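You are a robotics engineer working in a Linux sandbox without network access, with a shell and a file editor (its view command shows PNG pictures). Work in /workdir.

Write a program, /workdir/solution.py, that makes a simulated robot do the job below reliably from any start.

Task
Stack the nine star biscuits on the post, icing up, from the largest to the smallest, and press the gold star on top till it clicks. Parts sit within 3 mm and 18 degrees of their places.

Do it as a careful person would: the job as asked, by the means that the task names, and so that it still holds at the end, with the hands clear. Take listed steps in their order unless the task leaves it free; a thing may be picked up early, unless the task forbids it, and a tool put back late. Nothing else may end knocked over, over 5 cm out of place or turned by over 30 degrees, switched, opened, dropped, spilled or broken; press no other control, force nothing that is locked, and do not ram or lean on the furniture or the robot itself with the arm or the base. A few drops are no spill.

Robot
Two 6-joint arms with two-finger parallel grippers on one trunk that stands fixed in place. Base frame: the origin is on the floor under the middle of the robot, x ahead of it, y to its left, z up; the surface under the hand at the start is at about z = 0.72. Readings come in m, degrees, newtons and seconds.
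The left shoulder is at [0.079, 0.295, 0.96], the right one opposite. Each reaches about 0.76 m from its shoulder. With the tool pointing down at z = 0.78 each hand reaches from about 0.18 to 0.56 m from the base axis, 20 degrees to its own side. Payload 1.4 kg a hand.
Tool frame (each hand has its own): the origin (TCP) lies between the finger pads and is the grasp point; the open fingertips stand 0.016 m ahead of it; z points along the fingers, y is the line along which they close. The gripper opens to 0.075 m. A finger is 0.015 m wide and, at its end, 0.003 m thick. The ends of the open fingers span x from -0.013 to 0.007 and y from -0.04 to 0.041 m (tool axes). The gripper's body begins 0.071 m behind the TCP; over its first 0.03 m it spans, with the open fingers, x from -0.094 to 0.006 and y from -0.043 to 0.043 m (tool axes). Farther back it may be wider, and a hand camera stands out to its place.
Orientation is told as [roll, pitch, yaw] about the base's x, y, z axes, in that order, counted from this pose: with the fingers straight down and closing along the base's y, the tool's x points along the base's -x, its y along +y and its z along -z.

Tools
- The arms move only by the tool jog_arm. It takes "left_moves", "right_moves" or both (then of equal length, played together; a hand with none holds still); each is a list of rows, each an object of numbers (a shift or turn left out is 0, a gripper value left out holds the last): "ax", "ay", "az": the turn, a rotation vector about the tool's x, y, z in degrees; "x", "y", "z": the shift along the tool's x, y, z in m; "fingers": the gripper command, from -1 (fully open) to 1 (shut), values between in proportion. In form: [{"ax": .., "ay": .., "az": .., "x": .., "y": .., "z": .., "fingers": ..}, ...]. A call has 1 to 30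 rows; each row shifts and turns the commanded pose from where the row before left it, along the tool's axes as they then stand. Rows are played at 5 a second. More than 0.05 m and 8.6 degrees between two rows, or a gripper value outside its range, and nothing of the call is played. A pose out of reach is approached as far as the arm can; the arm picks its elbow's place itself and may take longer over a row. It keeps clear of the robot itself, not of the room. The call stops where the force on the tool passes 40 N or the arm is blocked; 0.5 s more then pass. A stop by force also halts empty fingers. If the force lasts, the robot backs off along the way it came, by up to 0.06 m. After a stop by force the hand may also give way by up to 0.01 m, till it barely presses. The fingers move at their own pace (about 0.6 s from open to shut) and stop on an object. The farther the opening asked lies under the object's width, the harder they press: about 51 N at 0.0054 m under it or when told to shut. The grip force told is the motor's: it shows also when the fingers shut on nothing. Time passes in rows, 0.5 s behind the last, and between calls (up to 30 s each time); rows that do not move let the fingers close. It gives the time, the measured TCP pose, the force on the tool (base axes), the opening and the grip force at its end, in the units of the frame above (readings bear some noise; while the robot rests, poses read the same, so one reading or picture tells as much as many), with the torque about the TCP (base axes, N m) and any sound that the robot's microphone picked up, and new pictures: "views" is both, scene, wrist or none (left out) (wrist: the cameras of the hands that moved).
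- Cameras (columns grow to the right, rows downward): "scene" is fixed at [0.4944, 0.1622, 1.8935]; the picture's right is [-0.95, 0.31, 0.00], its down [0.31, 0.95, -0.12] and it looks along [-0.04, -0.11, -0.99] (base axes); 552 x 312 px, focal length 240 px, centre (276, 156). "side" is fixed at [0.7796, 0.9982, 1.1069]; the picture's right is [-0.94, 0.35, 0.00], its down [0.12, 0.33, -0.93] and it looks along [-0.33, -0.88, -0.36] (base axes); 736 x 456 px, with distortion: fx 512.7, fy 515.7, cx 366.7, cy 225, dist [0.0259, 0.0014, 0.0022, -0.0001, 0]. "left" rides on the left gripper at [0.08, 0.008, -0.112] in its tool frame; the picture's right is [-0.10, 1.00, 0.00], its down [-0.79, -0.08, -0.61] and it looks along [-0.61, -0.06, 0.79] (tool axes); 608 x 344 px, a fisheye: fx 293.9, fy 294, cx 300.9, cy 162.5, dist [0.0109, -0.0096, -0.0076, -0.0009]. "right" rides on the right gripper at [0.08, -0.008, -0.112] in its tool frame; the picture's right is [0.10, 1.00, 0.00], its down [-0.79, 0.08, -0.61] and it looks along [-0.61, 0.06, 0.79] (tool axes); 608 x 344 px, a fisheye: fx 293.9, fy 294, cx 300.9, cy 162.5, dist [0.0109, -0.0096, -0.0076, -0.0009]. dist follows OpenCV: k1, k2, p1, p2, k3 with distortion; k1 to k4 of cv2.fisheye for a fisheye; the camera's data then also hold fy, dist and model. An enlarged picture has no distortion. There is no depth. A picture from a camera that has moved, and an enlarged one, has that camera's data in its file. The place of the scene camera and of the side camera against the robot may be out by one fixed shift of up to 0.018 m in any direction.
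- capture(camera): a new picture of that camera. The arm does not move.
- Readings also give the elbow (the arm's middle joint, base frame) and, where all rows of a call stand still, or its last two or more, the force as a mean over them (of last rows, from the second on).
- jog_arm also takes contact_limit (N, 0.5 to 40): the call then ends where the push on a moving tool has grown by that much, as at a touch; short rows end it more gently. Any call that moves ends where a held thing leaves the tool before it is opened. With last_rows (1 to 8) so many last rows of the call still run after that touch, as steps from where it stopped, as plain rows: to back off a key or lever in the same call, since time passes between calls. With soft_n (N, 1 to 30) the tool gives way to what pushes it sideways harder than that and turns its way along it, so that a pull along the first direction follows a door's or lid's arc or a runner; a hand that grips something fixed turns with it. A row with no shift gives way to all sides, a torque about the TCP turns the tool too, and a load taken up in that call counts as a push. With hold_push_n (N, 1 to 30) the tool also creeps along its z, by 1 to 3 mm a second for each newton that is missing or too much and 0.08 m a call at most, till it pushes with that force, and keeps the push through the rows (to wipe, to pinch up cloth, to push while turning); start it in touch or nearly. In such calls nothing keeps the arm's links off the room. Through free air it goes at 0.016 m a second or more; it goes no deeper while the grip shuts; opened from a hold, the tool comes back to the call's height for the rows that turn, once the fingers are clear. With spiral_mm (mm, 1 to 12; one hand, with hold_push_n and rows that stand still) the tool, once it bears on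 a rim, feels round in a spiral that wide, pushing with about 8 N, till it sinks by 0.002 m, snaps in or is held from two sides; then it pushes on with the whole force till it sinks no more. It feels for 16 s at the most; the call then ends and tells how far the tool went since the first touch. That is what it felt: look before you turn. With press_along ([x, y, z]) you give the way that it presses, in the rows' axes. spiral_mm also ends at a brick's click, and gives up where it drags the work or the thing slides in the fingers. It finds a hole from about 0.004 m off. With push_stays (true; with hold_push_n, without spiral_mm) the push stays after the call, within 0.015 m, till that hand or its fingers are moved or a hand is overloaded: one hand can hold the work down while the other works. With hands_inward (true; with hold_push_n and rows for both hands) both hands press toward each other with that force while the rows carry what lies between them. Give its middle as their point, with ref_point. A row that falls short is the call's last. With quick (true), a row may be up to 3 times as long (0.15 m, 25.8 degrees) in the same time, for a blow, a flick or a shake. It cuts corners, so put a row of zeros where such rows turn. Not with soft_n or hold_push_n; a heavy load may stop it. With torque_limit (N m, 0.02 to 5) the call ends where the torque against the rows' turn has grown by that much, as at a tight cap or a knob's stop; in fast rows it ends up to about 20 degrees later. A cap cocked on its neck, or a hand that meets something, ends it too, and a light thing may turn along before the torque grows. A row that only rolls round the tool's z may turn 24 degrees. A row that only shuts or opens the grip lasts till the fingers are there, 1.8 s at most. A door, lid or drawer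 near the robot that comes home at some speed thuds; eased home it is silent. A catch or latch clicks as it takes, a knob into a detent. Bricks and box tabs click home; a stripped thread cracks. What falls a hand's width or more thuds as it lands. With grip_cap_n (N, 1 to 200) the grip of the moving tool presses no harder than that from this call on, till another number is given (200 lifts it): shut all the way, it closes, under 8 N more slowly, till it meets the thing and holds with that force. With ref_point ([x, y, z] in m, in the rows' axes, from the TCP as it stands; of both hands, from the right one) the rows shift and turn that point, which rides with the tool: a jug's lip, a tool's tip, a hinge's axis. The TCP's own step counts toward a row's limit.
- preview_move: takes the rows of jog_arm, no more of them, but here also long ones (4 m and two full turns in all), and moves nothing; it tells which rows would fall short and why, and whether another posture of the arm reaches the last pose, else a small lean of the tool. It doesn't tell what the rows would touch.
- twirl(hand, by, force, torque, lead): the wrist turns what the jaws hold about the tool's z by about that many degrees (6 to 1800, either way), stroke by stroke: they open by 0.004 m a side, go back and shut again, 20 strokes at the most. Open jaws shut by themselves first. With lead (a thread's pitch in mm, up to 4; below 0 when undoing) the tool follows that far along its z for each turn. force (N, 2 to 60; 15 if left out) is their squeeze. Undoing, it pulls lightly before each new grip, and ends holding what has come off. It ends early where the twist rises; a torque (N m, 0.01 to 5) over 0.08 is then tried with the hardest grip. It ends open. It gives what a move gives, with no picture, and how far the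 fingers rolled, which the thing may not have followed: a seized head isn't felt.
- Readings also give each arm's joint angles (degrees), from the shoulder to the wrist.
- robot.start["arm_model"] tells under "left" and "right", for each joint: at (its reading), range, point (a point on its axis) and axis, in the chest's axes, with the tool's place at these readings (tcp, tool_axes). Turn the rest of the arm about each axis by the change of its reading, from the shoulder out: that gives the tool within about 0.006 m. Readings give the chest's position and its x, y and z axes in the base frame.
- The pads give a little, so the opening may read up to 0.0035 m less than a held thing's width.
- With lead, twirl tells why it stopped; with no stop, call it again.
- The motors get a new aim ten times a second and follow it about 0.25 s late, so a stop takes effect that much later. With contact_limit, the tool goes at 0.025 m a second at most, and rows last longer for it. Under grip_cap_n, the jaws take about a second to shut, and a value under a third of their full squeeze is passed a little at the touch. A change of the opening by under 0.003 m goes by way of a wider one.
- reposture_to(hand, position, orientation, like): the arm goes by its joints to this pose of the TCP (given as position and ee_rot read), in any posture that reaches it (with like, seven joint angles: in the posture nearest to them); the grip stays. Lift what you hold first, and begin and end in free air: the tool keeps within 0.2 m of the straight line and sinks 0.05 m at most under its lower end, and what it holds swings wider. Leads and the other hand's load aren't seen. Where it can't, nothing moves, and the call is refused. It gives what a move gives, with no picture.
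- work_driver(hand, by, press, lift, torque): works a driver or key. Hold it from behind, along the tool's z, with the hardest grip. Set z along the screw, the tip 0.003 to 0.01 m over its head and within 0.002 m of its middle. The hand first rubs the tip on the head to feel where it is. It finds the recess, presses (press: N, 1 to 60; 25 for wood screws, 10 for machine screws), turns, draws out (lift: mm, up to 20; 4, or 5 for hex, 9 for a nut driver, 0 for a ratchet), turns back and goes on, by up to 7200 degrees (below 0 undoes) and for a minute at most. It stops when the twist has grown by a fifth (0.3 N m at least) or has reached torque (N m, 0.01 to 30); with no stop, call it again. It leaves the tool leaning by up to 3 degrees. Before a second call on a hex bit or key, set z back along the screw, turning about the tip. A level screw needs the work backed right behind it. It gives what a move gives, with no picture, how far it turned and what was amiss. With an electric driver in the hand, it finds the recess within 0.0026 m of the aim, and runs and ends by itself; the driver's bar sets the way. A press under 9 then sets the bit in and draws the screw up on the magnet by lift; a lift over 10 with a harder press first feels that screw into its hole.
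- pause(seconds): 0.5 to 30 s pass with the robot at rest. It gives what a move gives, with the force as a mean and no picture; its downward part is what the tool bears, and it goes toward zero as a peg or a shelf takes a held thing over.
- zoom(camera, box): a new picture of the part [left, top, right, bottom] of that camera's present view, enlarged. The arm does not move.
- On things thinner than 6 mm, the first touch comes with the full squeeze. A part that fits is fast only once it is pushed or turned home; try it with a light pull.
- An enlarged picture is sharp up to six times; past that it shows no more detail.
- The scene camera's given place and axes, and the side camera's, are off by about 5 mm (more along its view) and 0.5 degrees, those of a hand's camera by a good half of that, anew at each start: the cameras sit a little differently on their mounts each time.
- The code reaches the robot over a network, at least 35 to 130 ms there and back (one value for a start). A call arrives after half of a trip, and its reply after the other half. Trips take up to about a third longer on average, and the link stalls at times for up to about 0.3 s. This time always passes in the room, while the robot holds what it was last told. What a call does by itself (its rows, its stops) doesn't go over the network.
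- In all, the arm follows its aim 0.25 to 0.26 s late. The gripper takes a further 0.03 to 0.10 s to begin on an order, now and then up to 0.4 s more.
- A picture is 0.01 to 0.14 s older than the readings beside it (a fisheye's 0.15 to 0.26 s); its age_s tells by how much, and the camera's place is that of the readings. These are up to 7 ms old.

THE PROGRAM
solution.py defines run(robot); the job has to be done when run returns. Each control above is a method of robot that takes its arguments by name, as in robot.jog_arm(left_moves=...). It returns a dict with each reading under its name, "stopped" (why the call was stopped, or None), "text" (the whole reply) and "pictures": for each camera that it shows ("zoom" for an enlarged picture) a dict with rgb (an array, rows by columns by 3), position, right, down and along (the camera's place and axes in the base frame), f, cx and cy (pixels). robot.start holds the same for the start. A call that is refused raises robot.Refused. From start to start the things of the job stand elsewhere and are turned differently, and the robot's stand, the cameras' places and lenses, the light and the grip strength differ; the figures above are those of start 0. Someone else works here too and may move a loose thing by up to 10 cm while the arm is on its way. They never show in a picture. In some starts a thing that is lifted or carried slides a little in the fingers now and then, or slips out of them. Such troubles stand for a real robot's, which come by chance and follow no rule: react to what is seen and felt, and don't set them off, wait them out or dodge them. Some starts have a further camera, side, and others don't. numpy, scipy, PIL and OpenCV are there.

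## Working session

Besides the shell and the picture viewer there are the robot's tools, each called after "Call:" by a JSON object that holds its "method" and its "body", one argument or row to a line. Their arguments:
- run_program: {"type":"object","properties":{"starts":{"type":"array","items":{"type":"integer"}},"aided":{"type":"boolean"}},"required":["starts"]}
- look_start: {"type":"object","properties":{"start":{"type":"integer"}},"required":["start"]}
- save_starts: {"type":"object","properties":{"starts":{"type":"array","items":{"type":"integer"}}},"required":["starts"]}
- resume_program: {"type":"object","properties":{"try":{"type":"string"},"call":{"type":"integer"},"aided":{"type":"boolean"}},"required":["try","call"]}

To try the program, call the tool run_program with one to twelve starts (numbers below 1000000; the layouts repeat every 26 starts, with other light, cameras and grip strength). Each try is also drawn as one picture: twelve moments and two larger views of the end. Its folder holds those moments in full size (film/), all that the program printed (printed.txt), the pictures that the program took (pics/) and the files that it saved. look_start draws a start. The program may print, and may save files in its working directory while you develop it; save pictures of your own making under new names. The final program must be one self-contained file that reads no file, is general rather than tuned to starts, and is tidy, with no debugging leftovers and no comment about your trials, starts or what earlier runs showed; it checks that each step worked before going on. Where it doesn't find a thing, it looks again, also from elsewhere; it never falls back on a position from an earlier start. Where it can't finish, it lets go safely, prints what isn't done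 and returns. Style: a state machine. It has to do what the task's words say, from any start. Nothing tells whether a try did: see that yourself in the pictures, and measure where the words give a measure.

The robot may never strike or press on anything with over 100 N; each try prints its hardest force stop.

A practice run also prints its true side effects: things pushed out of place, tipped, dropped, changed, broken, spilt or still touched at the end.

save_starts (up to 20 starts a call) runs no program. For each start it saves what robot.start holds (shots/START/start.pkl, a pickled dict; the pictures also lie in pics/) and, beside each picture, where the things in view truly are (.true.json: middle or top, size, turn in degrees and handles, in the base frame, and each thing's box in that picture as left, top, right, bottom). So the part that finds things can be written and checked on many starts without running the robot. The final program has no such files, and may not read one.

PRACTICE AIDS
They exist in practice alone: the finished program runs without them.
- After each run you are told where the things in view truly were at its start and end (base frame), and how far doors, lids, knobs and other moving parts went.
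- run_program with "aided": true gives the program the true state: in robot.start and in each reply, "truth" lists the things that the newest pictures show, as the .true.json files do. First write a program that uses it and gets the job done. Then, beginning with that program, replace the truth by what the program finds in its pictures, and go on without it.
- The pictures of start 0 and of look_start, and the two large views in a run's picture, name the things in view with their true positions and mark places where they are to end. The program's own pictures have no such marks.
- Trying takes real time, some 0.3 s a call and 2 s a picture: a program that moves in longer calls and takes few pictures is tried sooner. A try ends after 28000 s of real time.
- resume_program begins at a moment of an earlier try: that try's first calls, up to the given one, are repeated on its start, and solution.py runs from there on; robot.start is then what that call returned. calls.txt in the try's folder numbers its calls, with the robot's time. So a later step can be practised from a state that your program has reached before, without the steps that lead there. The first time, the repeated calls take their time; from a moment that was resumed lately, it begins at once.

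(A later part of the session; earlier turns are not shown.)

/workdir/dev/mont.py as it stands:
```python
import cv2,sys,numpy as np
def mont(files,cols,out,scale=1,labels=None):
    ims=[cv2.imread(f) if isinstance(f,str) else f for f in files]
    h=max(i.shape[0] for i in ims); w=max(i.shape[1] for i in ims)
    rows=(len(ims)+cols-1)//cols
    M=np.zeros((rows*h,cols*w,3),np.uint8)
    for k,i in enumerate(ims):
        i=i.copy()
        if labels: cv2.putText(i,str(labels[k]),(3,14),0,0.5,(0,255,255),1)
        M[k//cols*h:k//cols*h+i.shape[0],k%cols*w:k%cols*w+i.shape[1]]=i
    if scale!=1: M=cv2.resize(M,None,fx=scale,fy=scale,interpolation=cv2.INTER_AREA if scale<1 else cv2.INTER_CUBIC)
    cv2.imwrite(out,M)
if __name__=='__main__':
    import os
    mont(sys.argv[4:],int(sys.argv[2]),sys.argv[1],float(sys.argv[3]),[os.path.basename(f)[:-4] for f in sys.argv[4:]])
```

Call:
{"method": "run_program", "body": {
  "starts": [119,120,121,122,123,124,125,126,127,128,129,130]
}}

```text
start 119: the program ran to its end; ended at 449 s after 318 calls; force stops 0; side effects: none; picture: runs/057_start119/film.png
truly, at the start (base frame, m): iced star biscuit middle [0.505, -0.237, 0.73], turned -88.0 degrees; iced star biscuit middle [0.349, 0.388, 0.73], turned -9.0 degrees; iced star biscuit middle [0.45, 0.169, 0.73], turned 19.0 degrees; iced star biscuit middle [0.48, -0.399, 0.73], turned 168.0 degrees; iced star biscuit middle [0.346, -0.443, 0.73], turned -56.0 degrees; iced star biscuit middle [0.61, -0.039, 0.726], turned 88.0 degrees; iced star biscuit middle [0.47, 0.338, 0.73], turned -42.0 degrees; iced star biscuit middle [0.381, -0.334, 0.73], turned -75.0 degrees; iced star biscuit middle [0.768, 0.206, 0.726], turned -8.0 degrees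; gold star finial middle [0.661, -0.53, 0.743], turned 18.0 degrees; biscuit tree stand middle [0.47, -0.02, 0.79], turned -90.0 degrees; baking sheet middle [0.435, -0.335, 0.724], turned -108.0 degrees; baking sheet middle [0.429, 0.292, 0.724], turned -68.0 degrees
truly, at the end (base frame, m): iced star biscuit middle [0.47, -0.02, 0.742], turned -90.0 degrees; iced star biscuit middle [0.47, -0.02, 0.754], turned -90.0 degrees; iced star biscuit middle [0.47, -0.02, 0.766], turned 31.0 degrees; iced star biscuit middle [0.47, -0.02, 0.778], turned -151.0 degrees; iced star biscuit middle [0.47, -0.02, 0.79], turned 27.0 degrees; iced star biscuit middle [0.47, -0.02, 0.802], turned 92.0 degrees; iced star biscuit middle [0.47, -0.02, 0.814], turned -89.0 degrees; iced star biscuit middle [0.47, -0.02, 0.826], turned -34.0 degrees; iced star biscuit middle [0.47, -0.02, 0.838], turned -30.0 degrees; gold star finial middle [0.47, -0.02, 0.871], turned 32.0 degrees
53s    !! thud None
90s    !! thud None
436s    !! snap None
442s The nine biscuits are stacked and the gold star has clicked.
449s end 448.6 318

start 120: the program ran to its end; ended at 467 s after 326 calls; force stops 0; side effects: none; picture: runs/057_start120/film.png
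truly, at the start (base frame, m): iced star biscuit middle [0.481, -0.173, 0.73], turned -144.0 degrees; iced star biscuit middle [0.531, 0.419, 0.73], turned -39.0 degrees; iced star biscuit middle [0.655, -0.004, 0.726], turned -114.0 degrees; iced star biscuit middle [0.568, -0.332, 0.73], turned -43.0 degrees; iced star biscuit middle [0.468, -0.425, 0.73], turned -38.0 degrees; iced star biscuit middle [0.336, 0.174, 0.726], turned 160.0 degrees; iced star biscuit middle [0.592, 0.259, 0.73], turned -16.0 degrees; iced star biscuit middle [0.273, -0.347, 0.726], turned 150.0 degrees; iced star biscuit middle [0.514, 0.273, 0.73], turned 101.0 degrees; gold star finial middle [0.744, -0.233, 0.743], turned -105.0 degrees; biscuit tree stand middle [0.47, -0.02, 0.79], turned -90.0 degrees; baking sheet middle [0.52, -0.295, 0.724], turned -90.0 degrees; baking sheet middle [0.553, 0.296, 0.724], turned -98.0 degrees
truly, at the end (base frame, m): iced star biscuit middle [0.47, -0.02, 0.742], turned -150.0 degrees; iced star biscuit middle [0.47, -0.02, 0.754], turned -92.0 degrees; iced star biscuit middle [0.47, -0.02, 0.766], turned -150.0 degrees; iced star biscuit middle [0.47, -0.02, 0.778], turned -31.0 degrees; iced star biscuit middle [0.47, -0.02, 0.79], turned 32.0 degrees; iced star biscuit middle [0.47, -0.02, 0.802], turned 89.0 degrees; iced star biscuit middle [0.47, -0.02, 0.814], turned -29.0 degrees; iced star biscuit middle [0.47, -0.02, 0.826], turned -90.0 degrees; iced star biscuit middle [0.47, -0.02, 0.838], turned 89.0 degrees; gold star finial middle [0.47, -0.02, 0.871], turned -127.0 degrees
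56s    !! thud None
132s carry: biscuit 3 slipped from the fingers
453s    !! snap None
460s The nine biscuits are stacked and the gold star has clicked.
467s end 466.6 326

start 121: the program ran to its end; ended at 384 s after 270 calls; force stops 0; side effects: none; picture: runs/057_start121/film.png
truly, at the start (base frame, m): iced star biscuit middle [0.581, -0.072, 0.73], turned -72.0 degrees; iced star biscuit middle [0.53, 0.48, 0.73], turned -29.0 degrees; iced star biscuit middle [0.57, 0.225, 0.73], turned -161.0 degrees; iced star biscuit middle [0.589, -0.225, 0.73], turned -44.0 degrees; iced star biscuit middle [0.486, -0.315, 0.73], turned -39.0 degrees; iced star biscuit middle [0.517, 0.348, 0.73], turned -65.0 degrees; iced star biscuit middle [0.626, 0.391, 0.73], turned -62.0 degrees; iced star biscuit middle [0.355, 0.017, 0.726], turned 148.0 degrees; iced star biscuit middle [0.325, 0.138, 0.726], turned 114.0 degrees; gold star finial middle [0.524, -0.448, 0.743], turned -178.0 degrees; biscuit tree stand middle [0.47, 0.08, 0.79], turned -90.0 degrees; baking sheet middle [0.571, 0.362, 0.724], turned -89.0 degrees; cake pillar middle [0.445, -0.845, 0.794], turned -90.0 degrees; baking sheet middle [0.542, -0.186, 0.724], turned -92.0 degrees; cake pillar middle [0.445, -0.895, 0.794], turned -90.0 degrees
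truly, at the end (base frame, m): iced star biscuit middle [0.47, 0.08, 0.742], turned -89.0 degrees; iced star biscuit middle [0.47, 0.08, 0.754], turned -90.0 degrees; iced star biscuit middle [0.47, 0.08, 0.766], turned 149.0 degrees; iced star biscuit middle [0.47, 0.08, 0.778], turned -30.0 degrees; iced star biscuit middle [0.47, 0.08, 0.79], turned -32.0 degrees; iced star biscuit middle [0.47, 0.08, 0.802], turned -91.0 degrees; iced star biscuit middle [0.47, 0.08, 0.814], turned -90.0 degrees; iced star biscuit middle [0.47, 0.08, 0.826], turned 150.0 degrees; iced star biscuit middle [0.47, 0.08, 0.838], turned 151.0 degrees; gold star finial middle [0.47, 0.08, 0.871], turned -136.0 degrees
64s    !! thud None
370s    !! snap None
376s The nine biscuits are stacked and the gold star has clicked.
384s end 383.5 270

start 122: the program ran to its end; ended at 434 s after 280 calls; force stops 0; side effects: none; picture: runs/057_start122/film.png
truly, at the start (base frame, m): iced star biscuit middle [0.665, -0.163, 0.73], turned -78.0 degrees; iced star biscuit middle [0.499, 0.43, 0.73], turned -30.0 degrees; iced star biscuit middle [0.57, 0.201, 0.73], turned 92.0 degrees; iced star biscuit middle [0.583, -0.34, 0.73], turned 91.0 degrees; iced star biscuit middle [0.54, -0.498, 0.726], turned 67.0 degrees; iced star biscuit middle [0.261, 0.263, 0.726], turned 37.0 degrees; iced star biscuit middle [0.593, 0.34, 0.73], turned -63.0 degrees; iced star biscuit middle [0.584, -0.017, 0.726], turned -57.0 degrees; iced star biscuit middle [0.48, 0.214, 0.73], turned 75.0 degrees; gold star finial middle [0.308, -0.124, 0.743], turned 170.0 degrees; biscuit tree stand middle [0.47, 0.03, 0.79], turned -90.0 degrees; baking sheet middle [0.614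, -0.272, 0.724], turned -98.0 degrees; baking sheet middle [0.539, 0.311, 0.724], turned -89.0 degrees
truly, at the end (base frame, m): iced star biscuit middle [0.47, 0.03, 0.742], turned -90.0 degrees; iced star biscuit middle [0.47, 0.03, 0.754], turned -91.0 degrees; iced star biscuit middle [0.47, 0.03, 0.766], turned 90.0 degrees; iced star biscuit middle [0.47, 0.03, 0.778], turned 150.0 degrees; iced star biscuit middle [0.47, 0.03, 0.79], turned 151.0 degrees; iced star biscuit middle [0.47, 0.03, 0.802], turned -32.0 degrees; iced star biscuit middle [0.47, 0.03, 0.814], turned -87.0 degrees; iced star biscuit middle [0.47, 0.03, 0.826], turned -92.0 degrees; iced star biscuit middle [0.47, 0.03, 0.838], turned 30.0 degrees; gold star finial middle [0.47, 0.03, 0.871], turned -34.0 degrees
66s    !! thud None
107s    !! thud None
422s    !! snap None
428s The nine biscuits are stacked and the gold star has clicked.
434s end 434.0 280

start 123: the program ran to its end; ended at 461 s after 326 calls; force stops 0; side effects: none; picture: runs/057_start123/film.png
truly, at the start (base frame, m): iced star biscuit middle [0.59, -0.097, 0.73], turned -79.0 degrees; iced star biscuit middle [0.481, 0.474, 0.73], turned -31.0 degrees; iced star biscuit middle [0.563, 0.257, 0.73], turned -71.0 degrees; iced star biscuit middle [0.58, -0.25, 0.73], turned -51.0 degrees; iced star biscuit middle [0.468, -0.327, 0.73], turned -46.0 degrees; iced star biscuit middle [0.237, 0.291, 0.726], turned -44.0 degrees; iced star biscuit middle [0.782, 0.309, 0.726], turned -120.0 degrees; iced star biscuit middle [0.481, -0.211, 0.73], turned 164.0 degrees; iced star biscuit middle [0.477, 0.366, 0.73], turned -178.0 degrees; gold star finial middle [0.282, -0.218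, 0.743], turned -54.0 degrees; biscuit tree stand middle [0.47, 0.08, 0.79], turned -90.0 degrees; baking sheet middle [0.538, -0.206, 0.724], turned -98.0 degrees; baking sheet middle [0.52, 0.355, 0.724], turned -90.0 degrees; peppermint stick middle [0.39, 0.955, 0.754], turned 0.0 degrees; wooden rest middle [0.39, 0.955, 0.747], turned 0.0 degrees
truly, at the end (base frame, m): iced star biscuit middle [0.47, 0.08, 0.742], turned -90.0 degrees; iced star biscuit middle [0.47, 0.08, 0.754], turned -90.0 degrees; iced star biscuit middle [0.47, 0.08, 0.766], turned -87.0 degrees; iced star biscuit middle [0.47, 0.08, 0.778], turned -28.0 degrees; iced star biscuit middle [0.47, 0.08, 0.79], turned -29.0 degrees; iced star biscuit middle [0.47, 0.08, 0.802], turned -153.0 degrees; iced star biscuit middle [0.47, 0.08, 0.814], turned -151.0 degrees; iced star biscuit middle [0.47, 0.08, 0.826], turned -150.0 degrees; iced star biscuit middle [0.47, 0.08, 0.838], turned 149.0 degrees; gold star finial middle [0.47, 0.08, 0.871], turned -30.0 degrees
61s    !! thud None
97s    !! thud None
450s    !! snap None
456s The nine biscuits are stacked and the gold star has clicked.
461s end 461.4 326

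start 124: the program ran to its end; ended at 398 s after 275 calls; force stops 0; side effects: none; picture: runs/057_start124/film.png
truly, at the start (base frame, m): iced star biscuit middle [0.47, -0.073, 0.73], turned -71.0 degrees; iced star biscuit middle [0.534, 0.481, 0.73], turned -35.0 degrees; iced star biscuit middle [0.6, 0.258, 0.73], turned -75.0 degrees; iced star biscuit middle [0.479, -0.225, 0.73], turned -44.0 degrees; iced star biscuit middle [0.378, -0.317, 0.73], turned -39.0 degrees; iced star biscuit middle [0.509, 0.352, 0.73], turned -71.0 degrees; iced star biscuit middle [0.621, 0.383, 0.73], turned -68.0 degrees; iced star biscuit middle [0.417, -0.484, 0.726], turned 110.0 degrees; iced star biscuit middle [0.345, 0.19, 0.726], turned -47.0 degrees; gold star finial middle [0.625, -0.379, 0.743], turned 21.0 degrees; baking sheet middle [0.432, -0.188, 0.724], turned -91.0 degrees; cake pillar middle [0.445, -0.845, 0.794], turned -90.0 degrees; baking sheet middle [0.564, 0.359, 0.724], turned -94.0 degrees; cake pillar middle [0.445, -0.895, 0.794], turned -90.0 degrees
truly, at the end (base frame, m): iced star biscuit middle [0.47, 0.08, 0.742], turned -29.0 degrees; iced star biscuit middle [0.47, 0.08, 0.754], turned -90.0 degrees; iced star biscuit middle [0.47, 0.08, 0.766], turned -91.0 degrees; iced star biscuit middle [0.47, 0.08, 0.778], turned -33.0 degrees; iced star biscuit middle [0.47, 0.08, 0.79], turned -29.0 degrees; iced star biscuit middle [0.47, 0.08, 0.802], turned -91.0 degrees; iced star biscuit middle [0.47, 0.08, 0.814], turned -90.0 degrees; iced star biscuit middle [0.47, 0.08, 0.826], turned 149.0 degrees; iced star biscuit middle [0.47, 0.08, 0.838], turned -90.0 degrees; gold star finial middle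 [0.47, 0.08, 0.871], turned 43.0 degrees
87s    !! thud None
383s    !! snap None
390s The nine biscuits are stacked and the gold star has clicked.
398s end 397.5 275

start 125: the program ran to its end; ended at 398 s after 282 calls; force stops 0; side effects: none; picture: runs/057_start125/film.png
truly, at the start (base frame, m): iced star biscuit middle [0.471, -0.188, 0.73], turned -50.0 degrees; iced star biscuit middle [0.519, 0.418, 0.73], turned -149.0 degrees; iced star biscuit middle [0.629, 0.198, 0.73], turned -66.0 degrees; iced star biscuit middle [0.535, -0.326, 0.73], turned -22.0 degrees; iced star biscuit middle [0.474, -0.448, 0.73], turned -18.0 degrees; iced star biscuit middle [0.524, 0.276, 0.73], turned -62.0 degrees; iced star biscuit middle [0.306, 0.025, 0.726], turned 179.0 degrees; iced star biscuit middle [0.353, -0.196, 0.73], turned -174.0 degrees; iced star biscuit middle [0.649, 0.003, 0.726], turned 175.0 degrees; gold star finial middle [0.449, -0.33, 0.747], turned -17.0 degrees; baking sheet middle [0.477, -0.308, 0.724], turned -70.0 degrees; biscuit tree stand middle [0.52, -0.02, 0.79], turned -90.0 degrees; baking sheet middle [0.578, 0.292, 0.724], turned -85.0 degrees
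truly, at the end (base frame, m): iced star biscuit middle [0.52, -0.02, 0.742], turned -30.0 degrees; iced star biscuit middle [0.52, -0.02, 0.754], turned 149.0 degrees; iced star biscuit middle [0.52, -0.02, 0.766], turned -89.0 degrees; iced star biscuit middle [0.52, -0.02, 0.778], turned 33.0 degrees; iced star biscuit middle [0.52, -0.02, 0.79], turned 33.0 degrees; iced star biscuit middle [0.52, -0.02, 0.802], turned -90.0 degrees; iced star biscuit middle [0.52, -0.02, 0.814], turned -150.0 degrees; iced star biscuit middle [0.52, -0.02, 0.826], turned -150.0 degrees; iced star biscuit middle [0.52, -0.02, 0.838], turned 149.0 degrees; gold star finial middle [0.52, -0.02, 0.871], turned 32.0 degrees
52s    !! thud None
94s    !! thud None
385s    !! snap None
392s The nine biscuits are stacked and the gold star has clicked.
398s end 398.4 282

start 126: the program ran to its end; ended at 383 s after 276 calls; force stops 0; side effects: none; picture: runs/057_start126/film.png
truly, at the start (base frame, m): iced star biscuit middle [0.641, 0.034, 0.726], turned 141.0 degrees; iced star biscuit middle [0.439, 0.513, 0.73], turned -24.0 degrees; iced star biscuit middle [0.545, 0.306, 0.73], turned -65.0 degrees; iced star biscuit middle [0.588, -0.184, 0.73], turned 84.0 degrees; iced star biscuit middle [0.494, -0.362, 0.73], turned -37.0 degrees; iced star biscuit middle [0.438, 0.381, 0.73], turned -60.0 degrees; iced star biscuit middle [0.543, 0.433, 0.73], turned -57.0 degrees; iced star biscuit middle [0.356, -0.069, 0.726], turned 1.0 degrees; iced star biscuit middle [0.671, 0.2, 0.726], turned -22.0 degrees; gold star finial middle [0.317, -0.236, 0.743], turned -132.0 degrees; biscuit tree stand middle [0.47, 0.08, 0.79], turned -90.0 degrees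; baking sheet middle [0.491, 0.399, 0.724], turned -84.0 degrees; baking sheet middle [0.544, -0.231, 0.724], turned -89.0 degrees; cake pillar middle [0.445, -0.845, 0.794], turned -90.0 degrees
truly, at the end (base frame, m): iced star biscuit middle [0.47, 0.08, 0.742], turned 147.0 degrees; iced star biscuit middle [0.47, 0.08, 0.754], turned -91.0 degrees; iced star biscuit middle [0.47, 0.08, 0.766], turned -92.0 degrees; iced star biscuit middle [0.47, 0.08, 0.778], turned 90.0 degrees; iced star biscuit middle [0.47, 0.08, 0.79], turned 30.0 degrees; iced star biscuit middle [0.47, 0.08, 0.802], turned -90.0 degrees; iced star biscuit middle [0.47, 0.08, 0.814], turned -90.0 degrees; iced star biscuit middle [0.47, 0.08, 0.826], turned 32.0 degrees; iced star biscuit middle [0.47, 0.08, 0.838], turned -30.0 degrees; gold star finial middle [0.47, 0.08, 0.871], turned -138.0 degrees
370s    !! snap None
376s The nine biscuits are stacked and the gold star has clicked.
383s end 383.3 276

start 127: the program ran to its end; ended at 441 s after 295 calls; force stops 0; side effects: none; picture: runs/057_start127/film.png
truly, at the start (base frame, m): iced star biscuit middle [0.467, -0.084, 0.73], turned 153.0 degrees; iced star biscuit middle [0.434, 0.526, 0.73], turned -27.0 degrees; iced star biscuit middle [0.529, 0.314, 0.73], turned -68.0 degrees; iced star biscuit middle [0.568, -0.232, 0.73], turned -43.0 degrees; iced star biscuit middle [0.468, -0.325, 0.73], turned -38.0 degrees; iced star biscuit middle [0.623, 0.135, 0.726], turned 130.0 degrees; iced star biscuit middle [0.534, 0.44, 0.73], turned -60.0 degrees; iced star biscuit middle [0.288, -0.191, 0.726], turned 64.0 degrees; iced star biscuit middle [0.668, 0.245, 0.726], turned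 -90.0 degrees; gold star finial middle [0.681, -0.275, 0.743], turned 128.0 degrees; biscuit tree stand middle [0.47, 0.08, 0.79], turned -90.0 degrees; baking sheet middle [0.52, -0.195, 0.724], turned -90.0 degrees; baking sheet middle [0.48, 0.409, 0.724], turned -87.0 degrees
truly, at the end (base frame, m): iced star biscuit middle [0.47, 0.08, 0.742], turned 151.0 degrees; iced star biscuit middle [0.47, 0.08, 0.754], turned -90.0 degrees; iced star biscuit middle [0.47, 0.08, 0.766], turned -90.0 degrees; iced star biscuit middle [0.47, 0.08, 0.778], turned -26.0 degrees; iced star biscuit middle [0.47, 0.08, 0.79], turned 89.0 degrees; iced star biscuit middle [0.47, 0.08, 0.802], turned 151.0 degrees; iced star biscuit middle [0.47, 0.08, 0.814], turned -90.0 degrees; iced star biscuit middle [0.47, 0.08, 0.826], turned 149.0 degrees; iced star biscuit middle [0.47, 0.08, 0.838], turned -90.0 degrees; gold star finial middle [0.47, 0.08, 0.871], turned -138.0 degrees
59s    !! thud None
89s    !! thud None
173s pick: biscuit 5 is not where it was seen
427s    !! snap None
433s The nine biscuits are stacked and the gold star has clicked.
441s end 440.6 295

start 128: the program ran to its end; ended at 380 s after 293 calls; force stops 0; side effects: none; picture: runs/057_start128/film.png
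truly, at the start (base frame, m): iced star biscuit middle [0.497, -0.088, 0.73], turned 89.0 degrees; iced star biscuit middle [0.481, 0.474, 0.73], turned -31.0 degrees; iced star biscuit middle [0.563, 0.257, 0.73], turned -71.0 degrees; iced star biscuit middle [0.416, -0.29, 0.73], turned 174.0 degrees; iced star biscuit middle [0.295, -0.333, 0.726], turned -42.0 degrees; iced star biscuit middle [0.346, 0.245, 0.726], turned 75.0 degrees; iced star biscuit middle [0.596, 0.379, 0.73], turned -90.0 degrees; iced star biscuit middle [0.383, -0.193, 0.73], turned -67.0 degrees; iced star biscuit middle [0.596, 0.106, 0.726], turned -43.0 degrees; gold star finial middle [0.605, -0.438, 0.743], turned -39.0 degrees; biscuit tree stand middle [0.47, 0.08, 0.79], turned -90.0 degrees; baking sheet middle [0.446, -0.214, 0.724], turned -89.0 degrees; baking sheet middle [0.52, 0.355, 0.724], turned -90.0 degrees
truly, at the end (base frame, m): iced star biscuit middle [0.47, 0.08, 0.742], turned 87.0 degrees; iced star biscuit middle [0.47, 0.08, 0.754], turned -90.0 degrees; iced star biscuit middle [0.47, 0.08, 0.766], turned -91.0 degrees; iced star biscuit middle [0.47, 0.08, 0.778], turned -150.0 degrees; iced star biscuit middle [0.47, 0.08, 0.79], turned -90.0 degrees; iced star biscuit middle [0.47, 0.08, 0.802], turned 30.0 degrees; iced star biscuit middle [0.47, 0.081, 0.814], turned -150.0 degrees; iced star biscuit middle [0.47, 0.08, 0.826], turned -31.0 degrees; iced star biscuit middle [0.47, 0.08, 0.838], turned -30.0 degrees; gold star finial middle [0.47, 0.08, 0.871], turned 44.0 degrees
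51s    !! thud None
108s    !! thud None
367s    !! snap None
373s The nine biscuits are stacked and the gold star has clicked.
380s end 380.2 293

start 129: the program ran to its end; ended at 567 s after 369 calls; force stops 0; side effects: star biscuit9 broken; picture: runs/057_start129/film.png
truly, at the start (base frame, m): iced star biscuit middle [0.689, 0.036, 0.726], turned -57.0 degrees; iced star biscuit middle [0.517, 0.472, 0.73], turned -25.0 degrees; iced star biscuit middle [0.62, 0.264, 0.73], turned -65.0 degrees; iced star biscuit middle [0.474, -0.182, 0.73], turned -158.0 degrees; iced star biscuit middle [0.534, -0.32, 0.73], turned 45.0 degrees; iced star biscuit middle [0.33, 0.181, 0.726], turned 114.0 degrees; iced star biscuit middle [0.619, 0.391, 0.73], turned -58.0 degrees; iced star biscuit middle [0.324, -0.193, 0.726], turned -100.0 degrees; iced star biscuit middle [0.514, 0.206, 0.73], turned -78.0 degrees; gold star finial middle [0.548, -0.46, 0.743], turned -36.0 degrees; biscuit tree stand middle [0.47, 0.08, 0.79], turned -90.0 degrees; baking sheet middle [0.567, 0.358, 0.724], turned -84.0 degrees; baking sheet middle [0.531, -0.203, 0.724], turned -92.0 degrees
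truly, at the end (base frame, m): iced star biscuit middle [0.47, 0.08, 0.742], turned -87.0 degrees; iced star biscuit middle [0.47, 0.08, 0.754], turned -89.0 degrees; iced star biscuit middle [0.47, 0.08, 0.766], turned -90.0 degrees; iced star biscuit middle [0.47, 0.08, 0.778], turned -150.0 degrees; iced star biscuit middle [0.47, 0.08, 0.79], turned 89.0 degrees; iced star biscuit middle [0.47, 0.08, 0.802], turned 90.0 degrees; iced star biscuit middle [0.47, 0.08, 0.814], turned -88.0 degrees; iced star biscuit middle [0.47, 0.079, 0.826], turned -30.0 degrees; iced star biscuit middle [4.65, 4.85, -59.994], turned -79.0 degrees; gold star finial middle [0.548, -0.46, 0.743], turned -36.0 degrees
72s    !! thud None
327s    !! crash None
328s pick: the fingertips missed the hole of biscuit 9
363s approach: biscuit 9 is not where it was seen
385s approach: biscuit 9 is not where it was seen
404s approach: biscuit 9 is not where it was seen
440s approach: biscuit 9 is not where it was seen
478s approach: biscuit 9 is not where it was seen
517s approach: biscuit 9 is not where it was seen
538s approach: biscuit 9 is not where it was seen
559s approach: biscuit 9 is not where it was seen
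559s Not done: 8 of 9 biscuits are stacked, and the gold star was not seen clicked on the post.
567s end 567.2 369

start 130: the program ran to its end; ended at 397 s after 265 calls; force stops 0; side effects: none; picture: runs/057_start130/film.png
truly, at the start (base frame, m): iced star biscuit middle [0.564, -0.09, 0.73], turned -65.0 degrees; iced star biscuit middle [0.552, 0.522, 0.73], turned 134.0 degrees; iced star biscuit middle [0.641, 0.096, 0.726], turned -124.0 degrees; iced star biscuit middle [0.517, -0.297, 0.73], turned 68.0 degrees; iced star biscuit middle [0.376, -0.348, 0.726], turned 50.0 degrees; iced star biscuit middle [0.432, 0.364, 0.73], turned 14.0 degrees; iced star biscuit middle [0.525, 0.307, 0.73], turned 69.0 degrees; iced star biscuit middle [0.359, -0.002, 0.726], turned 46.0 degrees; iced star biscuit middle [0.436, 0.26, 0.73], turned 63.0 degrees; gold star finial middle [0.645, -0.346, 0.747], turned -88.0 degrees; biscuit tree stand middle [0.47, 0.08, 0.79], turned -90.0 degrees; cake pillar middle [0.445, -0.845, 0.794], turned -90.0 degrees; baking sheet middle [0.474, 0.409, 0.724], turned -104.0 degrees; baking sheet middle [0.539, -0.208, 0.724], turned -85.0 degrees; cake pillar middle [0.445, -0.895, 0.794], turned -90.0 degrees
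truly, at the end (base frame, m): iced star biscuit middle [0.47, 0.08, 0.742], turned -89.0 degrees; iced star biscuit middle [0.47, 0.08, 0.754], turned 90.0 degrees; iced star biscuit middle [0.47, 0.08, 0.766], turned -151.0 degrees; iced star biscuit middle [0.47, 0.08, 0.778], turned 91.0 degrees; iced star biscuit middle [0.47, 0.08, 0.79], turned 89.0 degrees; iced star biscuit middle [0.47, 0.08, 0.802], turned -30.0 degrees; iced star biscuit middle [0.47, 0.08, 0.814], turned 30.0 degrees; iced star biscuit middle [0.47, 0.08, 0.826], turned 90.0 degrees; iced star biscuit middle [0.47, 0.08, 0.838], turned 30.0 degrees; gold star finial middle [0.47, 0.08, 0.871], turned 46.0 degrees
61s    !! thud None
92s    !! thud None
383s    !! snap None
390s The nine biscuits are stacked and the gold star has clicked.
397s end 396.9 265
```

```bash
cd /workdir && grep -n -B14 -A6 'crash' runs/057_start129/log.txt | cut -c1-200; echo; cat /tmp/p1.py; python3 /tmp/p1.py 057_start129 312 332; echo; grep -n -B12 -A14 'slipped' runs/057_start120/log.txt | cut -c1-200
```

```text
144-306s thread k=7 left az=-24 lean=42 r0 s0 open=6.7 calls=215
145-   [74] held [0.76] 155 [ 0.   0.1 -0.1] [0.3 0.2 0.5]
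146-   [75] pin [0.74] 144 [-1.8 -4.1  0.5] [-0.2  0.3 -3.1]
147-   settle 1 0.8 [ 0.5 -0.2  0.6] 0.2
148-   [76] held [0.8] 165 [ 0.1 -0.1 -0.1] [-0.1  0.  -0.4]
149-   [77] aside [0.72] 123 [ 0.7  1.2 -0. ]
150-   settle 1 0.9 [ 0.2 -0.8 -0.4] 0.1
151-315s check k=7 left az=-24 lean=42 r0 s0 open=2.1 calls=223
152-   [78] stand [0.83, 0.52] 298 [-0.6 -0.   0.4] [-0.2 -0.   0.8]
153-317s approach k=8 left az=-17 lean=42 r0 s0 open=2.1 calls=225
154-   [79] biscuit [1.0] 360 [ 6.  -2.7  2.3] [ 1.3 -0.8  3.3]
155-320s pick k=8 left az=-14 lean=42 r0 s0 open=2.1 calls=227
156-   [80] biscuit [1.0] 360 [-1.1 -4.4  0.2] [-0.2 -0.3 -0. ]
157-   settle 1 1.0 [-0.3  0.2  0.9] 0.3
158:   !! crash None
159-pick: the fingertips missed the hole of biscuit 9
160-328s recover k=8 left az=-14 lean=42 r0 s0 open=1.7 calls=234
161-331s survey k=8 left az=-14 lean=42 r0 s0 open=1.7 calls=236
162-   stand [468.5  72.2 729.1] ranks [8.87, 9.79] bare [(839, 0.83, [0.55, -0.46]), (200, 0.36, [0.5, 0.23])]
163-336s inspect k=8 left az=-14 lean=42 r0 s0 open=1.7 calls=242
164-   [81] stand [0.85, 0.45] 307 [-0.2 -1.7 -3.4] [-0.9 -0.5  0.5]

import pickle,numpy as np,sys
np.set_printoptions(precision=1,suppress=True,linewidth=200)
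M,st=pickle.load(open(f'/workdir/runs/{sys.argv[1]}/moves.pkl','rb'))
t0,t1=float(sys.argv[2]),float(sys.argv[3])
for side,t,ap,ar,rp,rr,j,F,rest,n in M:
    if t0<=t<=t1: print(side,t,'read',rp*1000,'lag',(ap-rp)*1000,'F',F,'j',j,n)
left 312.5 read [462.4  75.3 888.3] lag [ 0.8  0.9 -3.3] F [0.1, -0.3, 0.4] j [ 29.   17.8 115.2   1.7  90.6   3.7] 3
left 313.5 read [462.3  76.4 887.4] lag [ 0.8  0.2 -3.4] F [-0.1, -0.1, -0.3] j [ 29.   17.8 115.4   1.5  90.6   3.7] 1
left 316.6 read [428.6  90.4 928.9] lag [-1.2  0.2 -0.8] F [0.6, -1.2, 0.9] j [ 29.9   6.4 119.    9.2  92.1   5.6] 3
left 319.7 read [485.5 220.9 812. ] lag [-0.7 -3.4 -6.5] F [0.0, -0.1, -0.5] j [  7.4  24.1 127.9 -16.5  80.5  -5. ] 9
left 322.4 read [509.3 205.6 772.8] lag [ 2.6 -3.6 -4.7] F [-0.2, 0.2, -0.3] j [ 10.4  34.9 122.5 -22.4  85.6  -1.2] 3
left 324.3 read [510.7 201.5 755.8] lag [-3.3 -2.  -7.5] F [0.0, -0.1, 0.4] j [ 11.   38.4 122.7 -26.8  86.1  -0.7] 4
left 325.3 read [508.  202.3 754. ] lag [-4.  -1.6 -6.6] F [0.1, 0.4, 0.4] j [ 10.9  38.3 122.8 -26.1  86.1  -0.8] 1
left 329.4 read [517.1 198.4 764.2] lag [-0.6 -0.4 -1.3] F [0.0, 0.6, 0.3] j [ 11.   37.7 122.5 -27.6  85.5  -0.6] 1
left 330.8 read [512.4 198.6 791.6] lag [ 2.8 -0.3  0.3] F [-0.4, 0.2, 0.0] j [ 11.1  32.  122.6 -21.2  85.6  -0.6] 3

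45-   [21] held [0.91] 206 [-0.1  0.  -0.1] [ 0.1 -0.1 -0.2]
46-   [22] aside [0.87] 233 [-0.2 -0.4  0. ]
47-   settle 1 0.3 [ 0.1 -0.2  0.3] 0.4
48-98s check k=1 left az=-34 lean=42 r0 s0 open=1.9 calls=69
49-   [23] stand [0.86, 0.81] 310 [-0.4  3.7 -0.1] [-0.4  0.3 -3.8]
50-100s approach k=2 left az=-54 lean=48 r0 s0 open=1.9 calls=71
51-   [24] biscuit [0.98] 351 [12.2 -0.4 -0.6] [0.6 0.  0.9]
52-105s pick k=2 left az=-43 lean=48 r0 s0 open=1.9 calls=73
53-   [25] biscuit [0.98] 351 [-1.  -1.8  1.4] [-0.1 -0.   0.1]
54-   [26] biscuit [0.96] 347 [-0.2 -0.8  0.1] [-0.1 -0.1 -0.1]
55-   settle 4 0.5 [0.4 0.2 0.1] 0.1
56-127s carry k=2 left az=-43 lean=48 r0 s0 open=10.9 calls=95
57:carry: biscuit 3 slipped from the fingers
58-132s recover k=2 left az=-32 lean=48 r0 s0 open=10.9 calls=97
59-136s survey k=2 left az=-32 lean=48 r0 s0 open=1.9 calls=100
60-   stand [471.1 -23.1 722.7] ranks [2.09, 3.09, 4.08, 5.07, 5.96, 6.92, 7.75] bare [(590, 0.89, [0.73, -0.24])]
61-141s inspect k=2 left az=-32 lean=48 r0 s0 open=1.9 calls=109
62-   [27] stand [0.83, 0.86] 298 [-0.9  1.8 -3.6] [-2.1  0.6 -4.6]
63-148s approach k=2 right az=43 lean=42 r0 s0 open=2.9 calls=111
64-   [28] biscuit [0.97] 348 [10.5  9.7  3. ] [ 1.2 -0.2 -3.7]
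65-152s pick k=2 right az=39 lean=42 r0 s0 open=2.9 calls=113
66-   [29] biscuit [0.96] 326 [-1.3  5.2  1.4] [ 0.1 -0.1  0.2]
67-   settle 1 0.6 [0.2 0.5 0.3] 0.4
68-165s carry k=2 right az=39 lean=42 r0 s0 open=7.0 calls=126
69-   [30] held [0.87] 187 [-0.2  0.3 -1.2] [-0.4 -0.3  0.7]
70-   [31] stand [0.84, 0.74] 303 [-0.4 -2.5  3.8] [ 1.  -0.4  0. ]
71-170s thread k=2 right az=24 lean=42 r0 s0 open=7.0 calls=128
```

```bash
cd /workdir && awk -F'[ :]' '1' runs/057_start129/calls.txt | grep -n -E ' 3(1[5-9]|2[0-9])\.' | cut -c1-420 | head -30
```

```text
224:224 316.6 s jog_arm
225:225 316.6 s zoom
226:226 319.7 s jog_arm
227:227 319.8 s zoom
228:228 321.0 s jog_arm
229:229 322.4 s jog_arm
230:230 322.5 s zoom
231:231 324.3 s jog_arm
232:232 325.3 s jog_arm
233:233 326.9 s jog_arm
234:234 328.1 s jog_arm
235:235 329.4 s jog_arm
```

```bash
cd /workdir && for d in runs/04[0-4]_*; do [ -f $d/stress.txt ] && { echo "$d $(wc -l < $d/stress.txt)"; awk '{c[$1]++; if($(NF-1)==1) {b[$1]++; print "   BROKE",$0}} END{for(k in c) printf "   %s %d/%d\n",k,b[k],c[k]}' $d/stress.txt; }; done; sed -n 1,14p runs/044_start46/stress.txt; for r in 040 041 042 043; do tail -3 runs/${r}_start81/printed.txt | cut -c1-250; done
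```

```text
runs/042_start46 70
   two 0/32
   direct 0/38
runs/042_start47 90
   two 0/45
   direct 0/45
runs/042_start55 71
   BROKE direct 8 42 0.7 0.5 -2.0 1.6 -0.2 -1.1 -4.5 5.6 -9.1 0.2 3.1 -2.0 9.3 10.0 1 0
   two 0/33
   direct 1/38
runs/042_start81 61
   BROKE direct 8 36 -0.4 0.5 -2.2 0.3 0.5 -1.0 -2.5 -1.0 -1.6 0.1 6.8 1.0 8.1 3.9 1 0
   two 0/30
   direct 1/31
runs/044_start46 30
   three 0/17
   slow 0/13
runs/044_start47 30
   three 0/10
   slow 0/20
runs/044_start48 30
   three 0/16
   slow 0/14
runs/044_start49 30
   three 0/11
   slow 0/19
runs/044_start50 30
   three 0/9
   slow 0/21
runs/044_start51 30
   three 0/19
   slow 0/11
runs/044_start55 30
   three 0/18
   slow 0/12
runs/044_start81 30
   three 0/16
   slow 0/14
three 8 42 0.1 -0.6 -1.6 0.9 -0.4 -1.2 -1.6 -0.9 -1.6 0.5 2.8 1.0 1.9 6.5 0 0
three 8 42 -0.6 0.1 -0.7 -0.4 -0.4 -1.4 -2.3 -0.8 -1.6 1.7 2.0 1.0 1.9 6.3 0 0
slow 8 42 0.0 -0.9 -0.4 0.6 -0.7 0.1 -0.4 -1.2 -0.9 0.1 1.3 -0.8 0.5 6.1 0 0
slow 8 42 0.2 0.7 -0.0 2.0 2.1 0.8 0.0 0.3 -1.1 -0.7 1.1 0.2 0.4 6.5 0 0
three 8 42 -0.4 0.0 -1.8 -0.3 0.1 -1.7 1.4 1.2 -0.7 1.0 2.8 1.8 2.2 6.5 0 0
slow 8 42 0.5 0.6 -0.6 1.2 -0.4 -0.6 1.7 0.6 -0.3 0.4 2.6 1.6 1.4 6.1 0 0
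slow 8 42 0.1 0.1 -0.2 0.5 0.1 -0.7 -1.5 -1.3 -1.7 -0.4 1.3 0.5 1.5 6.1 0 0
three 8 42 -0.8 0.6 -0.1 -0.6 0.6 -0.2 1.5 2.3 0.7 -0.3 1.6 0.9 1.0 6.5 0 0
three 8 42 -1.0 0.7 -0.2 -0.8 -0.2 0.0 0.4 0.1 -0.9 -0.4 0.8 0.6 0.6 6.5 0 0
three 8 42 -0.9 1.0 -0.8 -0.4 0.9 -0.6 -1.2 -1.1 -1.4 0.3 1.3 1.0 1.2 6.5 0 0
three 8 42 -0.7 0.0 -1.2 -1.2 -0.1 -1.0 -1.4 -0.3 -1.8 0.4 3.4 0.6 2.0 6.5 0 0
three 8 42 0.9 -0.6 -0.9 0.3 -1.3 -1.0 0.8 0.8 -0.6 0.6 3.8 1.4 1.8 6.5 0 0
slow 8 42 0.3 -0.4 -0.9 0.5 0.3 -0.4 -0.3 0.5 -1.6 -0.3 1.4 1.0 1.4 6.5 0 0
three 8 42 0.0 0.6 -0.8 0.1 1.4 -1.1 0.1 -0.8 -1.4 0.3 3.3 1.0 2.0 6.5 0 0
start 262.7 open 0.0 grip 43.5 F [-0.1, 0.3, 0.8] [0.4691, 0.2754, 0.7425] None
a 263.8 open 0.0066 grip 0.0 F [0.5, -0.5, 0.7] [0.4721, 0.2751, 0.7443] None
b 264.6 open 0.0066 grip 0.1 F [-0.2, -0.5, 0.7] [0.4721, 0.2751, 0.7443] None
start 262.7 open 0.0 grip 43.5 F [-0.1, 0.3, 0.8] [0.4691, 0.2754, 0.7425] None
a 263.9 open 0.0099 grip 0.1 F [-0.4, -0.7, -0.1] [0.4695, 0.2734, 0.7453] crash
667s    !! crash stopped in row 1 (left hand): the force on the tool passed its limit at 91 N (the readings are from after the stop); the commanded pose is now the measured one
669s result {'direct': [31, 1], 'two': [30, 0]}
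cap15 0.02 330.4 open 0.0072 grip 0.0 F [-0.7, 0.9, 1.9] [0.4687, 0.2744, 0.7451] None
cap15 0.03 336.2 open 0.0072 grip 0.1 F [-0.1, 0.5, 2.3] [0.4689, 0.2747, 0.7452] None
cap15 0.05 342.3 open 0.0075 grip 0.1 F [-0.5, 0.5, 1.1] [0.4698, 0.2755, 0.7455] None
```

```bash
cd /workdir && ls runs/057_start129/film runs/057_start129/pics | sed -n 1,16p; ls runs/057_start129/pics | grep png | sed -n 88,110p | tr '\n' ' '; python3 dev/mont.py /tmp/m.png 2 1 runs/057_start129/ov_079.jpg runs/057_start129/ov_080.jpg runs/057_start129/ov_082.jpg runs/057_start129/ov_084.jpg
```

```text
runs/057_start129/film:
00_0s.png
01_23s.png
02_64s.png
03_94s.png
04_121s.png
05_150s.png
06_215s.png
07_267s.png
08_336s.png
09_394s.png
10_515s.png
11_567s.png

runs/057_start129/pics:
000_left.json
307_zoom.png 308_zoom.png 309_zoom.png 310_zoom.png 312_zoom.png 314_zoom.png 318_scene.png 319_zoom.png 320_zoom.png 321_zoom.png 322_zoom.png 323_zoom.png 324_zoom.png 326_zoom.png 329_zoom.png 331_zoom.png 336_zoom.png 341_scene.png 342_zoom.png 343_zoom.png 344_zoom.png 345_zoom.png 346_zoom.png 
```

View /tmp/m.png

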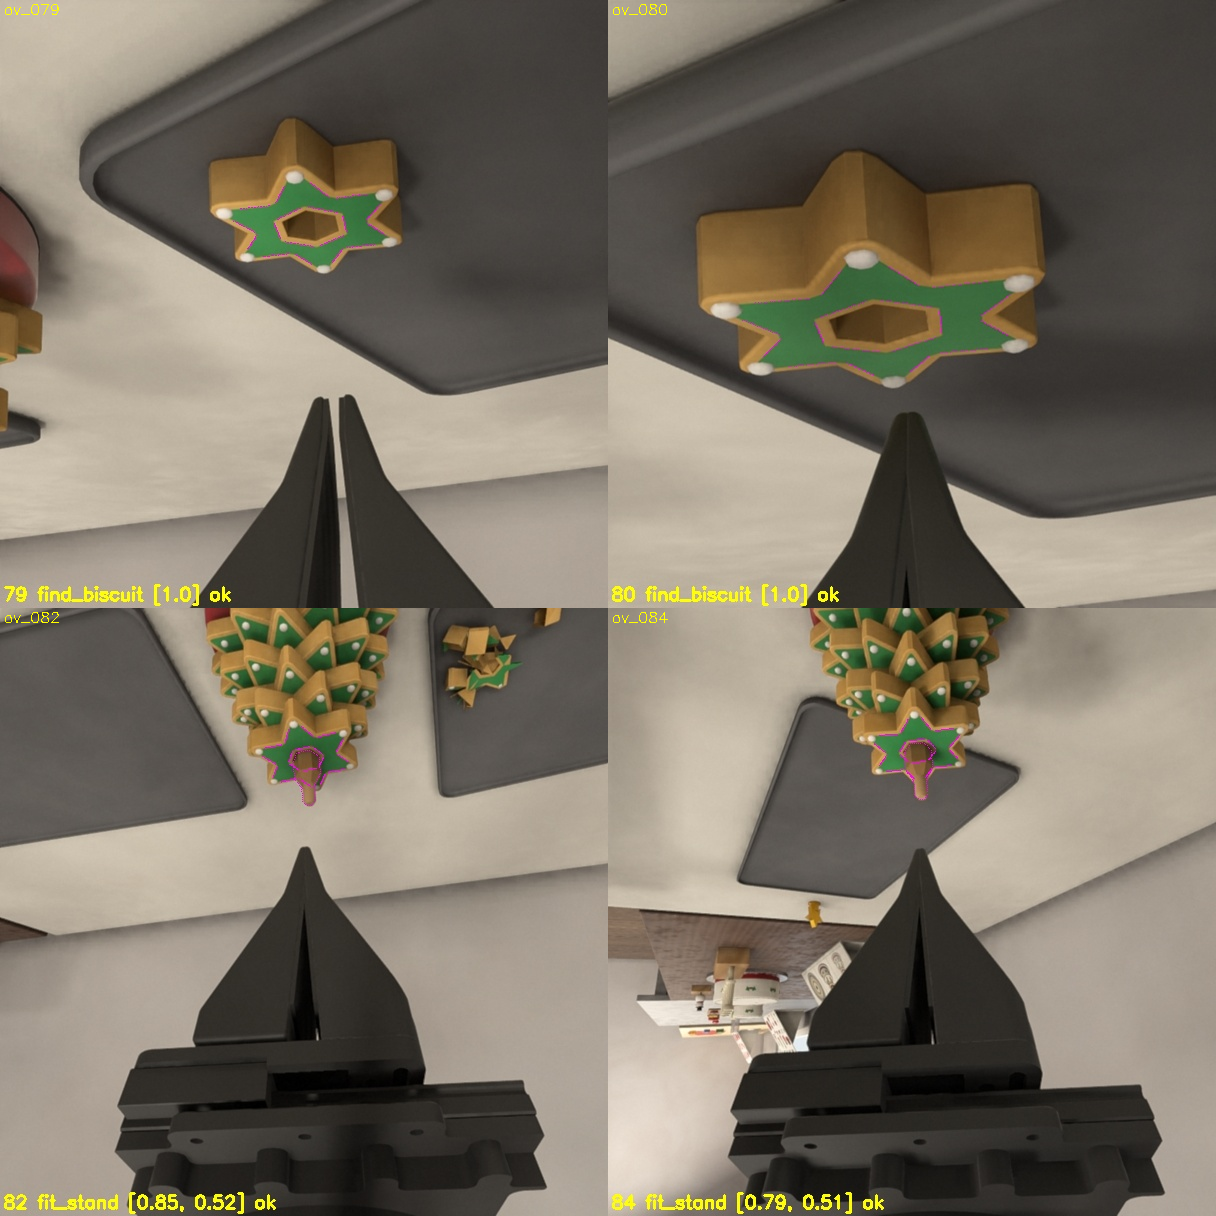

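```bash
cd /workdir && for r in 040 041 043; do echo == $r; cat runs/${r}_start81/printed.txt | cut -c1-200; ls runs/${r}_start81 | grep -v -E 'ov_|look_' | tr '\n' ' '; done; for r in 042_start55 042_start81; do tail -4 runs/$r/stress.txt; done; cat runs/044_*/stress.txt | awk '{o[$(NF-2)]++} END{for(k in o) print k,o[k]}' | sort -n | tr '\n' ';'; cat runs/044_*/stress.txt | awk '{print $2,$3}' | sort | uniq -c
```

```text
== 040
start 262.7 open 0.0 grip 43.5 F [-0.1, 0.3, 0.8] [0.4691, 0.2754, 0.7425] None
a 263.8 open 0.0066 grip 0.0 F [0.5, -0.5, 0.7] [0.4721, 0.2751, 0.7443] None
b 264.6 open 0.0066 grip 0.1 F [-0.2, -0.5, 0.7] [0.4721, 0.2751, 0.7443] None
calls.txt film film.png pics printed.txt solution.py == 041
start 262.7 open 0.0 grip 43.5 F [-0.1, 0.3, 0.8] [0.4691, 0.2754, 0.7425] None
a 263.9 open 0.0099 grip 0.1 F [-0.4, -0.7, -0.1] [0.4695, 0.2734, 0.7453] crash
calls.txt film film.png printed.txt solution.py == 043
up 263.7 open 0.0 grip 43.9 F [0.0, -0.6, -1.0] [0.4668, 0.2753, 0.7647] None
cap 200 shut 264.9 open 0.0 grip 43.4 F [-0.2, -0.3, -0.3] [0.4668, 0.2753, 0.7647] None
 10.5 266.2 open 0.0099 grip 0.0 F [-0.4, -0.6, -0.5] [0.4671, 0.2756, 0.7656] None
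 .. 267.0 open 0.0099 grip 0.2 F [0.3, 0.4, -0.6] [0.4671, 0.2756, 0.7656] None
 shut 268.4 open 0.0 grip 43.4 F [0.8, -0.1, 0.0] [0.4681, 0.2751, 0.7662] None
 70 269.6 open 0.0699 grip 0.1 F [0.1, 0.2, -0.2] [0.4679, 0.2752, 0.7667] None
 .. 270.4 open 0.0699 grip 0.2 F [0.1, 0.7, -0.3] [0.4678, 0.2753, 0.7666] None
 shut 272.4 open 0.0 grip 43.7 F [-0.3, -0.8, -0.3] [0.4675, 0.2753, 0.7665] None
 6+ 273.3 open 0.006 grip 0.1 F [-0.2, 1.1, -0.6] [0.4681, 0.2755, 0.7669] None
 7.5 274.6 open 0.0081 grip 0.1 F [-0.5, -0.4, 0.3] [0.4678, 0.2754, 0.7667] None
 9 275.4 open 0.0081 grip 0.0 F [-0.3, -0.1, 0.3] [0.4678, 0.2754, 0.7667] None
 shut 276.8 open 0.0 grip 43.9 F [-0.1, 0.4, 0.0] [0.4673, 0.2755, 0.7666] None
 ramp 278.6 open 0.0078 grip 0.0 F [0.0, 0.2, -0.1] [0.4687, 0.2754, 0.7672] None
cap 5 shut 279.8 open 0.0 grip 0.0 F [0.2, -0.3, -0.8] [0.4687, 0.2756, 0.7672] None
 10.5 280.8 open 0.0099 grip 0.1 F [-0.7, 0.6, -0.1] [0.4687, 0.2753, 0.7672] None
 .. 281.6 open 0.0099 grip 0.1 F [-0.4, 0.6, -0.2] [0.4687, 0.2753, 0.7672] None
 shut 283.0 open 0.0 grip 32.3 F [-0.7, 0.3, 0.8] [0.4687, 0.2758, 0.7672] None
 70 284.2 open 0.0702 grip 0.1 F [0.3, 1.5, -1.4] [0.4687, 0.2751, 0.7673] None
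 .. 285.0 open 0.0702 grip 0.1 F [0.4, 0.1, -0.1] [0.4687, 0.2751, 0.7673] None
 shut 290.8 open 0.0 grip 44.3 F [1.0, -0.3, -0.2] [0.4688, 0.2755, 0.7674] None
 6+ 291.8 open 0.006 grip 0.0 F [0.1, -0.6, -1.2] [0.4688, 0.2755, 0.7674] None
 7.5 292.8 open 0.0081 grip 0.0 F [-0.1, 0.9, -1.0] [0.4688, 0.2755, 0.7674] None
 9 293.6 open 0.0081 grip 0.0 F [0.3, 0.0, -0.2] [0.4688, 0.2755, 0.7674] None
 shut 294.8 open 0.0 grip 0.1 F [0.0, 0.2, 0.4] [0.4688, 0.2755, 0.7674] None
 ramp 296.4 open 0.0081 grip 0.0 F [0.1, 0.6, -0.6] [0.4688, 0.275, 0.7675] None
cap 15 shut 297.6 open 0.0 grip 0.0 F [-0.7, 0.7, 1.2] [0.4688, 0.2752, 0.7675] None
 10.5 298.6 open 0.0099 grip 0.1 F [-0.2, 1.0, 0.1] [0.4689, 0.2753, 0.7675] None
 .. 299.4 open 0.0099 grip 0.0 F [1.0, -0.8, 0.4] [0.4689, 0.2753, 0.7675] None
 shut 300.8 open 0.0 grip 28.5 F [-0.7, 0.3, -0.3] [0.4689, 0.2751, 0.7675] None
 70 301.9 open 0.0699 grip 0.0 F [0.9, 0.2, -0.1] [0.4689, 0.2751, 0.7675] None
 .. 302.7 open 0.0699 grip 0.2 F [1.1, 0.2, 0.1] [0.4689, 0.2751, 0.7675] None
 shut 308.3 open 0.0 grip 40.9 F [0.7, -0.9, -0.2] [0.4686, 0.2751, 0.7674] None
 6+ 309.3 open 0.006 grip 0.1 F [0.2, 0.5, 0.1] [0.4686, 0.2752, 0.7674] None
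 7.5 310.1 open 0.0081 grip 0.0 F [-0.2, -0.4, -0.4] [0.4686, 0.2752, 0.7674] None
 9 310.9 open 0.0081 grip 0.1 F [-0.4, 0.6, 0.3] [0.4686, 0.2752, 0.7674] None
 shut 312.3 open 0.0 grip 0.1 F [0.3, -0.2, 0.7] [0.4686, 0.2752, 0.7675] None
 ramp 313.9 open 0.0075 grip 0.1 F [0.2, 0.1, -0.6] [0.4685, 0.2748, 0.7677] None
shut 315.2 open 0.0 grip 0.1 F [-0.1, -0.4, -0.4] [0.4685, 0.2749, 0.7677] None
down 316.4 open 0.0 grip 0.1 F [-0.2, 0.4, 1.3] [0.4674, 0.2747, 0.7448] None
cap15 0.006 317.6 open 0.006 grip 0.1 F [-1.8, 0.3, 0.3] [0.4679, 0.2744, 0.7451] None
cap15 0.0105 318.8 open 0.0066 grip 0.1 F [0.4, 0.1, 1.2] [0.4679, 0.2745, 0.7451] None
cap15 0.014 324.6 open 0.0069 grip 0.1 F [-0.4, -0.8, 1.3] [0.4679, 0.2747, 0.7447] None
cap15 0.02 330.4 open 0.0072 grip 0.0 F [-0.7, 0.9, 1.9] [0.4687, 0.2744, 0.7451] None
cap15 0.03 336.2 open 0.0072 grip 0.1 F [-0.1, 0.5, 2.3] [0.4689, 0.2747, 0.7452] None
cap15 0.05 342.3 open 0.0075 grip 0.1 F [-0.5, 0.5, 1.1] [0.4698, 0.2755, 0.7455] None
calls.txt film film.png printed.txt solution.py two 7 42 0.5 0.1 0.0 -0.2 0.3 -0.4 0.1 1.5 -0.9 -0.5 2.4 0.4 1.3 6.6 0 0
direct 7 42 -0.6 -1.2 -0.2 0.1 -0.9 0.6 -1.2 1.1 -1.7 0.0 0.1 0.0 0.2 6.5 0 0
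two 7 42 -1.9 -0.0 -0.6 -2.2 -0.3 -0.3 -2.7 1.6 -3.6 1.2 1.6 -0.3 1.0 6.5 0 0
direct 8 42 0.7 0.5 -2.0 1.6 -0.2 -1.1 -4.5 5.6 -9.1 0.2 3.1 -2.0 9.3 10.0 1 0
two 7 42 0.4 1.1 -0.7 0.2 0.7 -0.8 -1.9 -0.2 -1.5 -1.3 2.8 0.9 1.6 6.6 0 0
direct 7 42 0.5 1.0 -0.8 0.3 0.6 -1.0 -5.0 0.2 -3.8 0.9 1.7 -0.0 2.1 6.6 0 0
two 7 42 0.5 0.7 -2.4 1.3 0.6 -1.6 -3.0 -1.0 -3.6 -0.2 3.3 -0.4 1.8 6.6 0 0
direct 8 36 -0.4 0.5 -2.2 0.3 0.5 -1.0 -2.5 -1.0 -1.6 0.1 6.8 1.0 8.1 3.9 1 0
6.0 4;6.1 16;6.2 22;6.3 22;6.4 36;6.5 97;6.6 20;6.7 9;6.8 9;6.9 1;7.0 1;7.2 1;7.3 1;7.6 1;     64 7 42
    176 8 42
```

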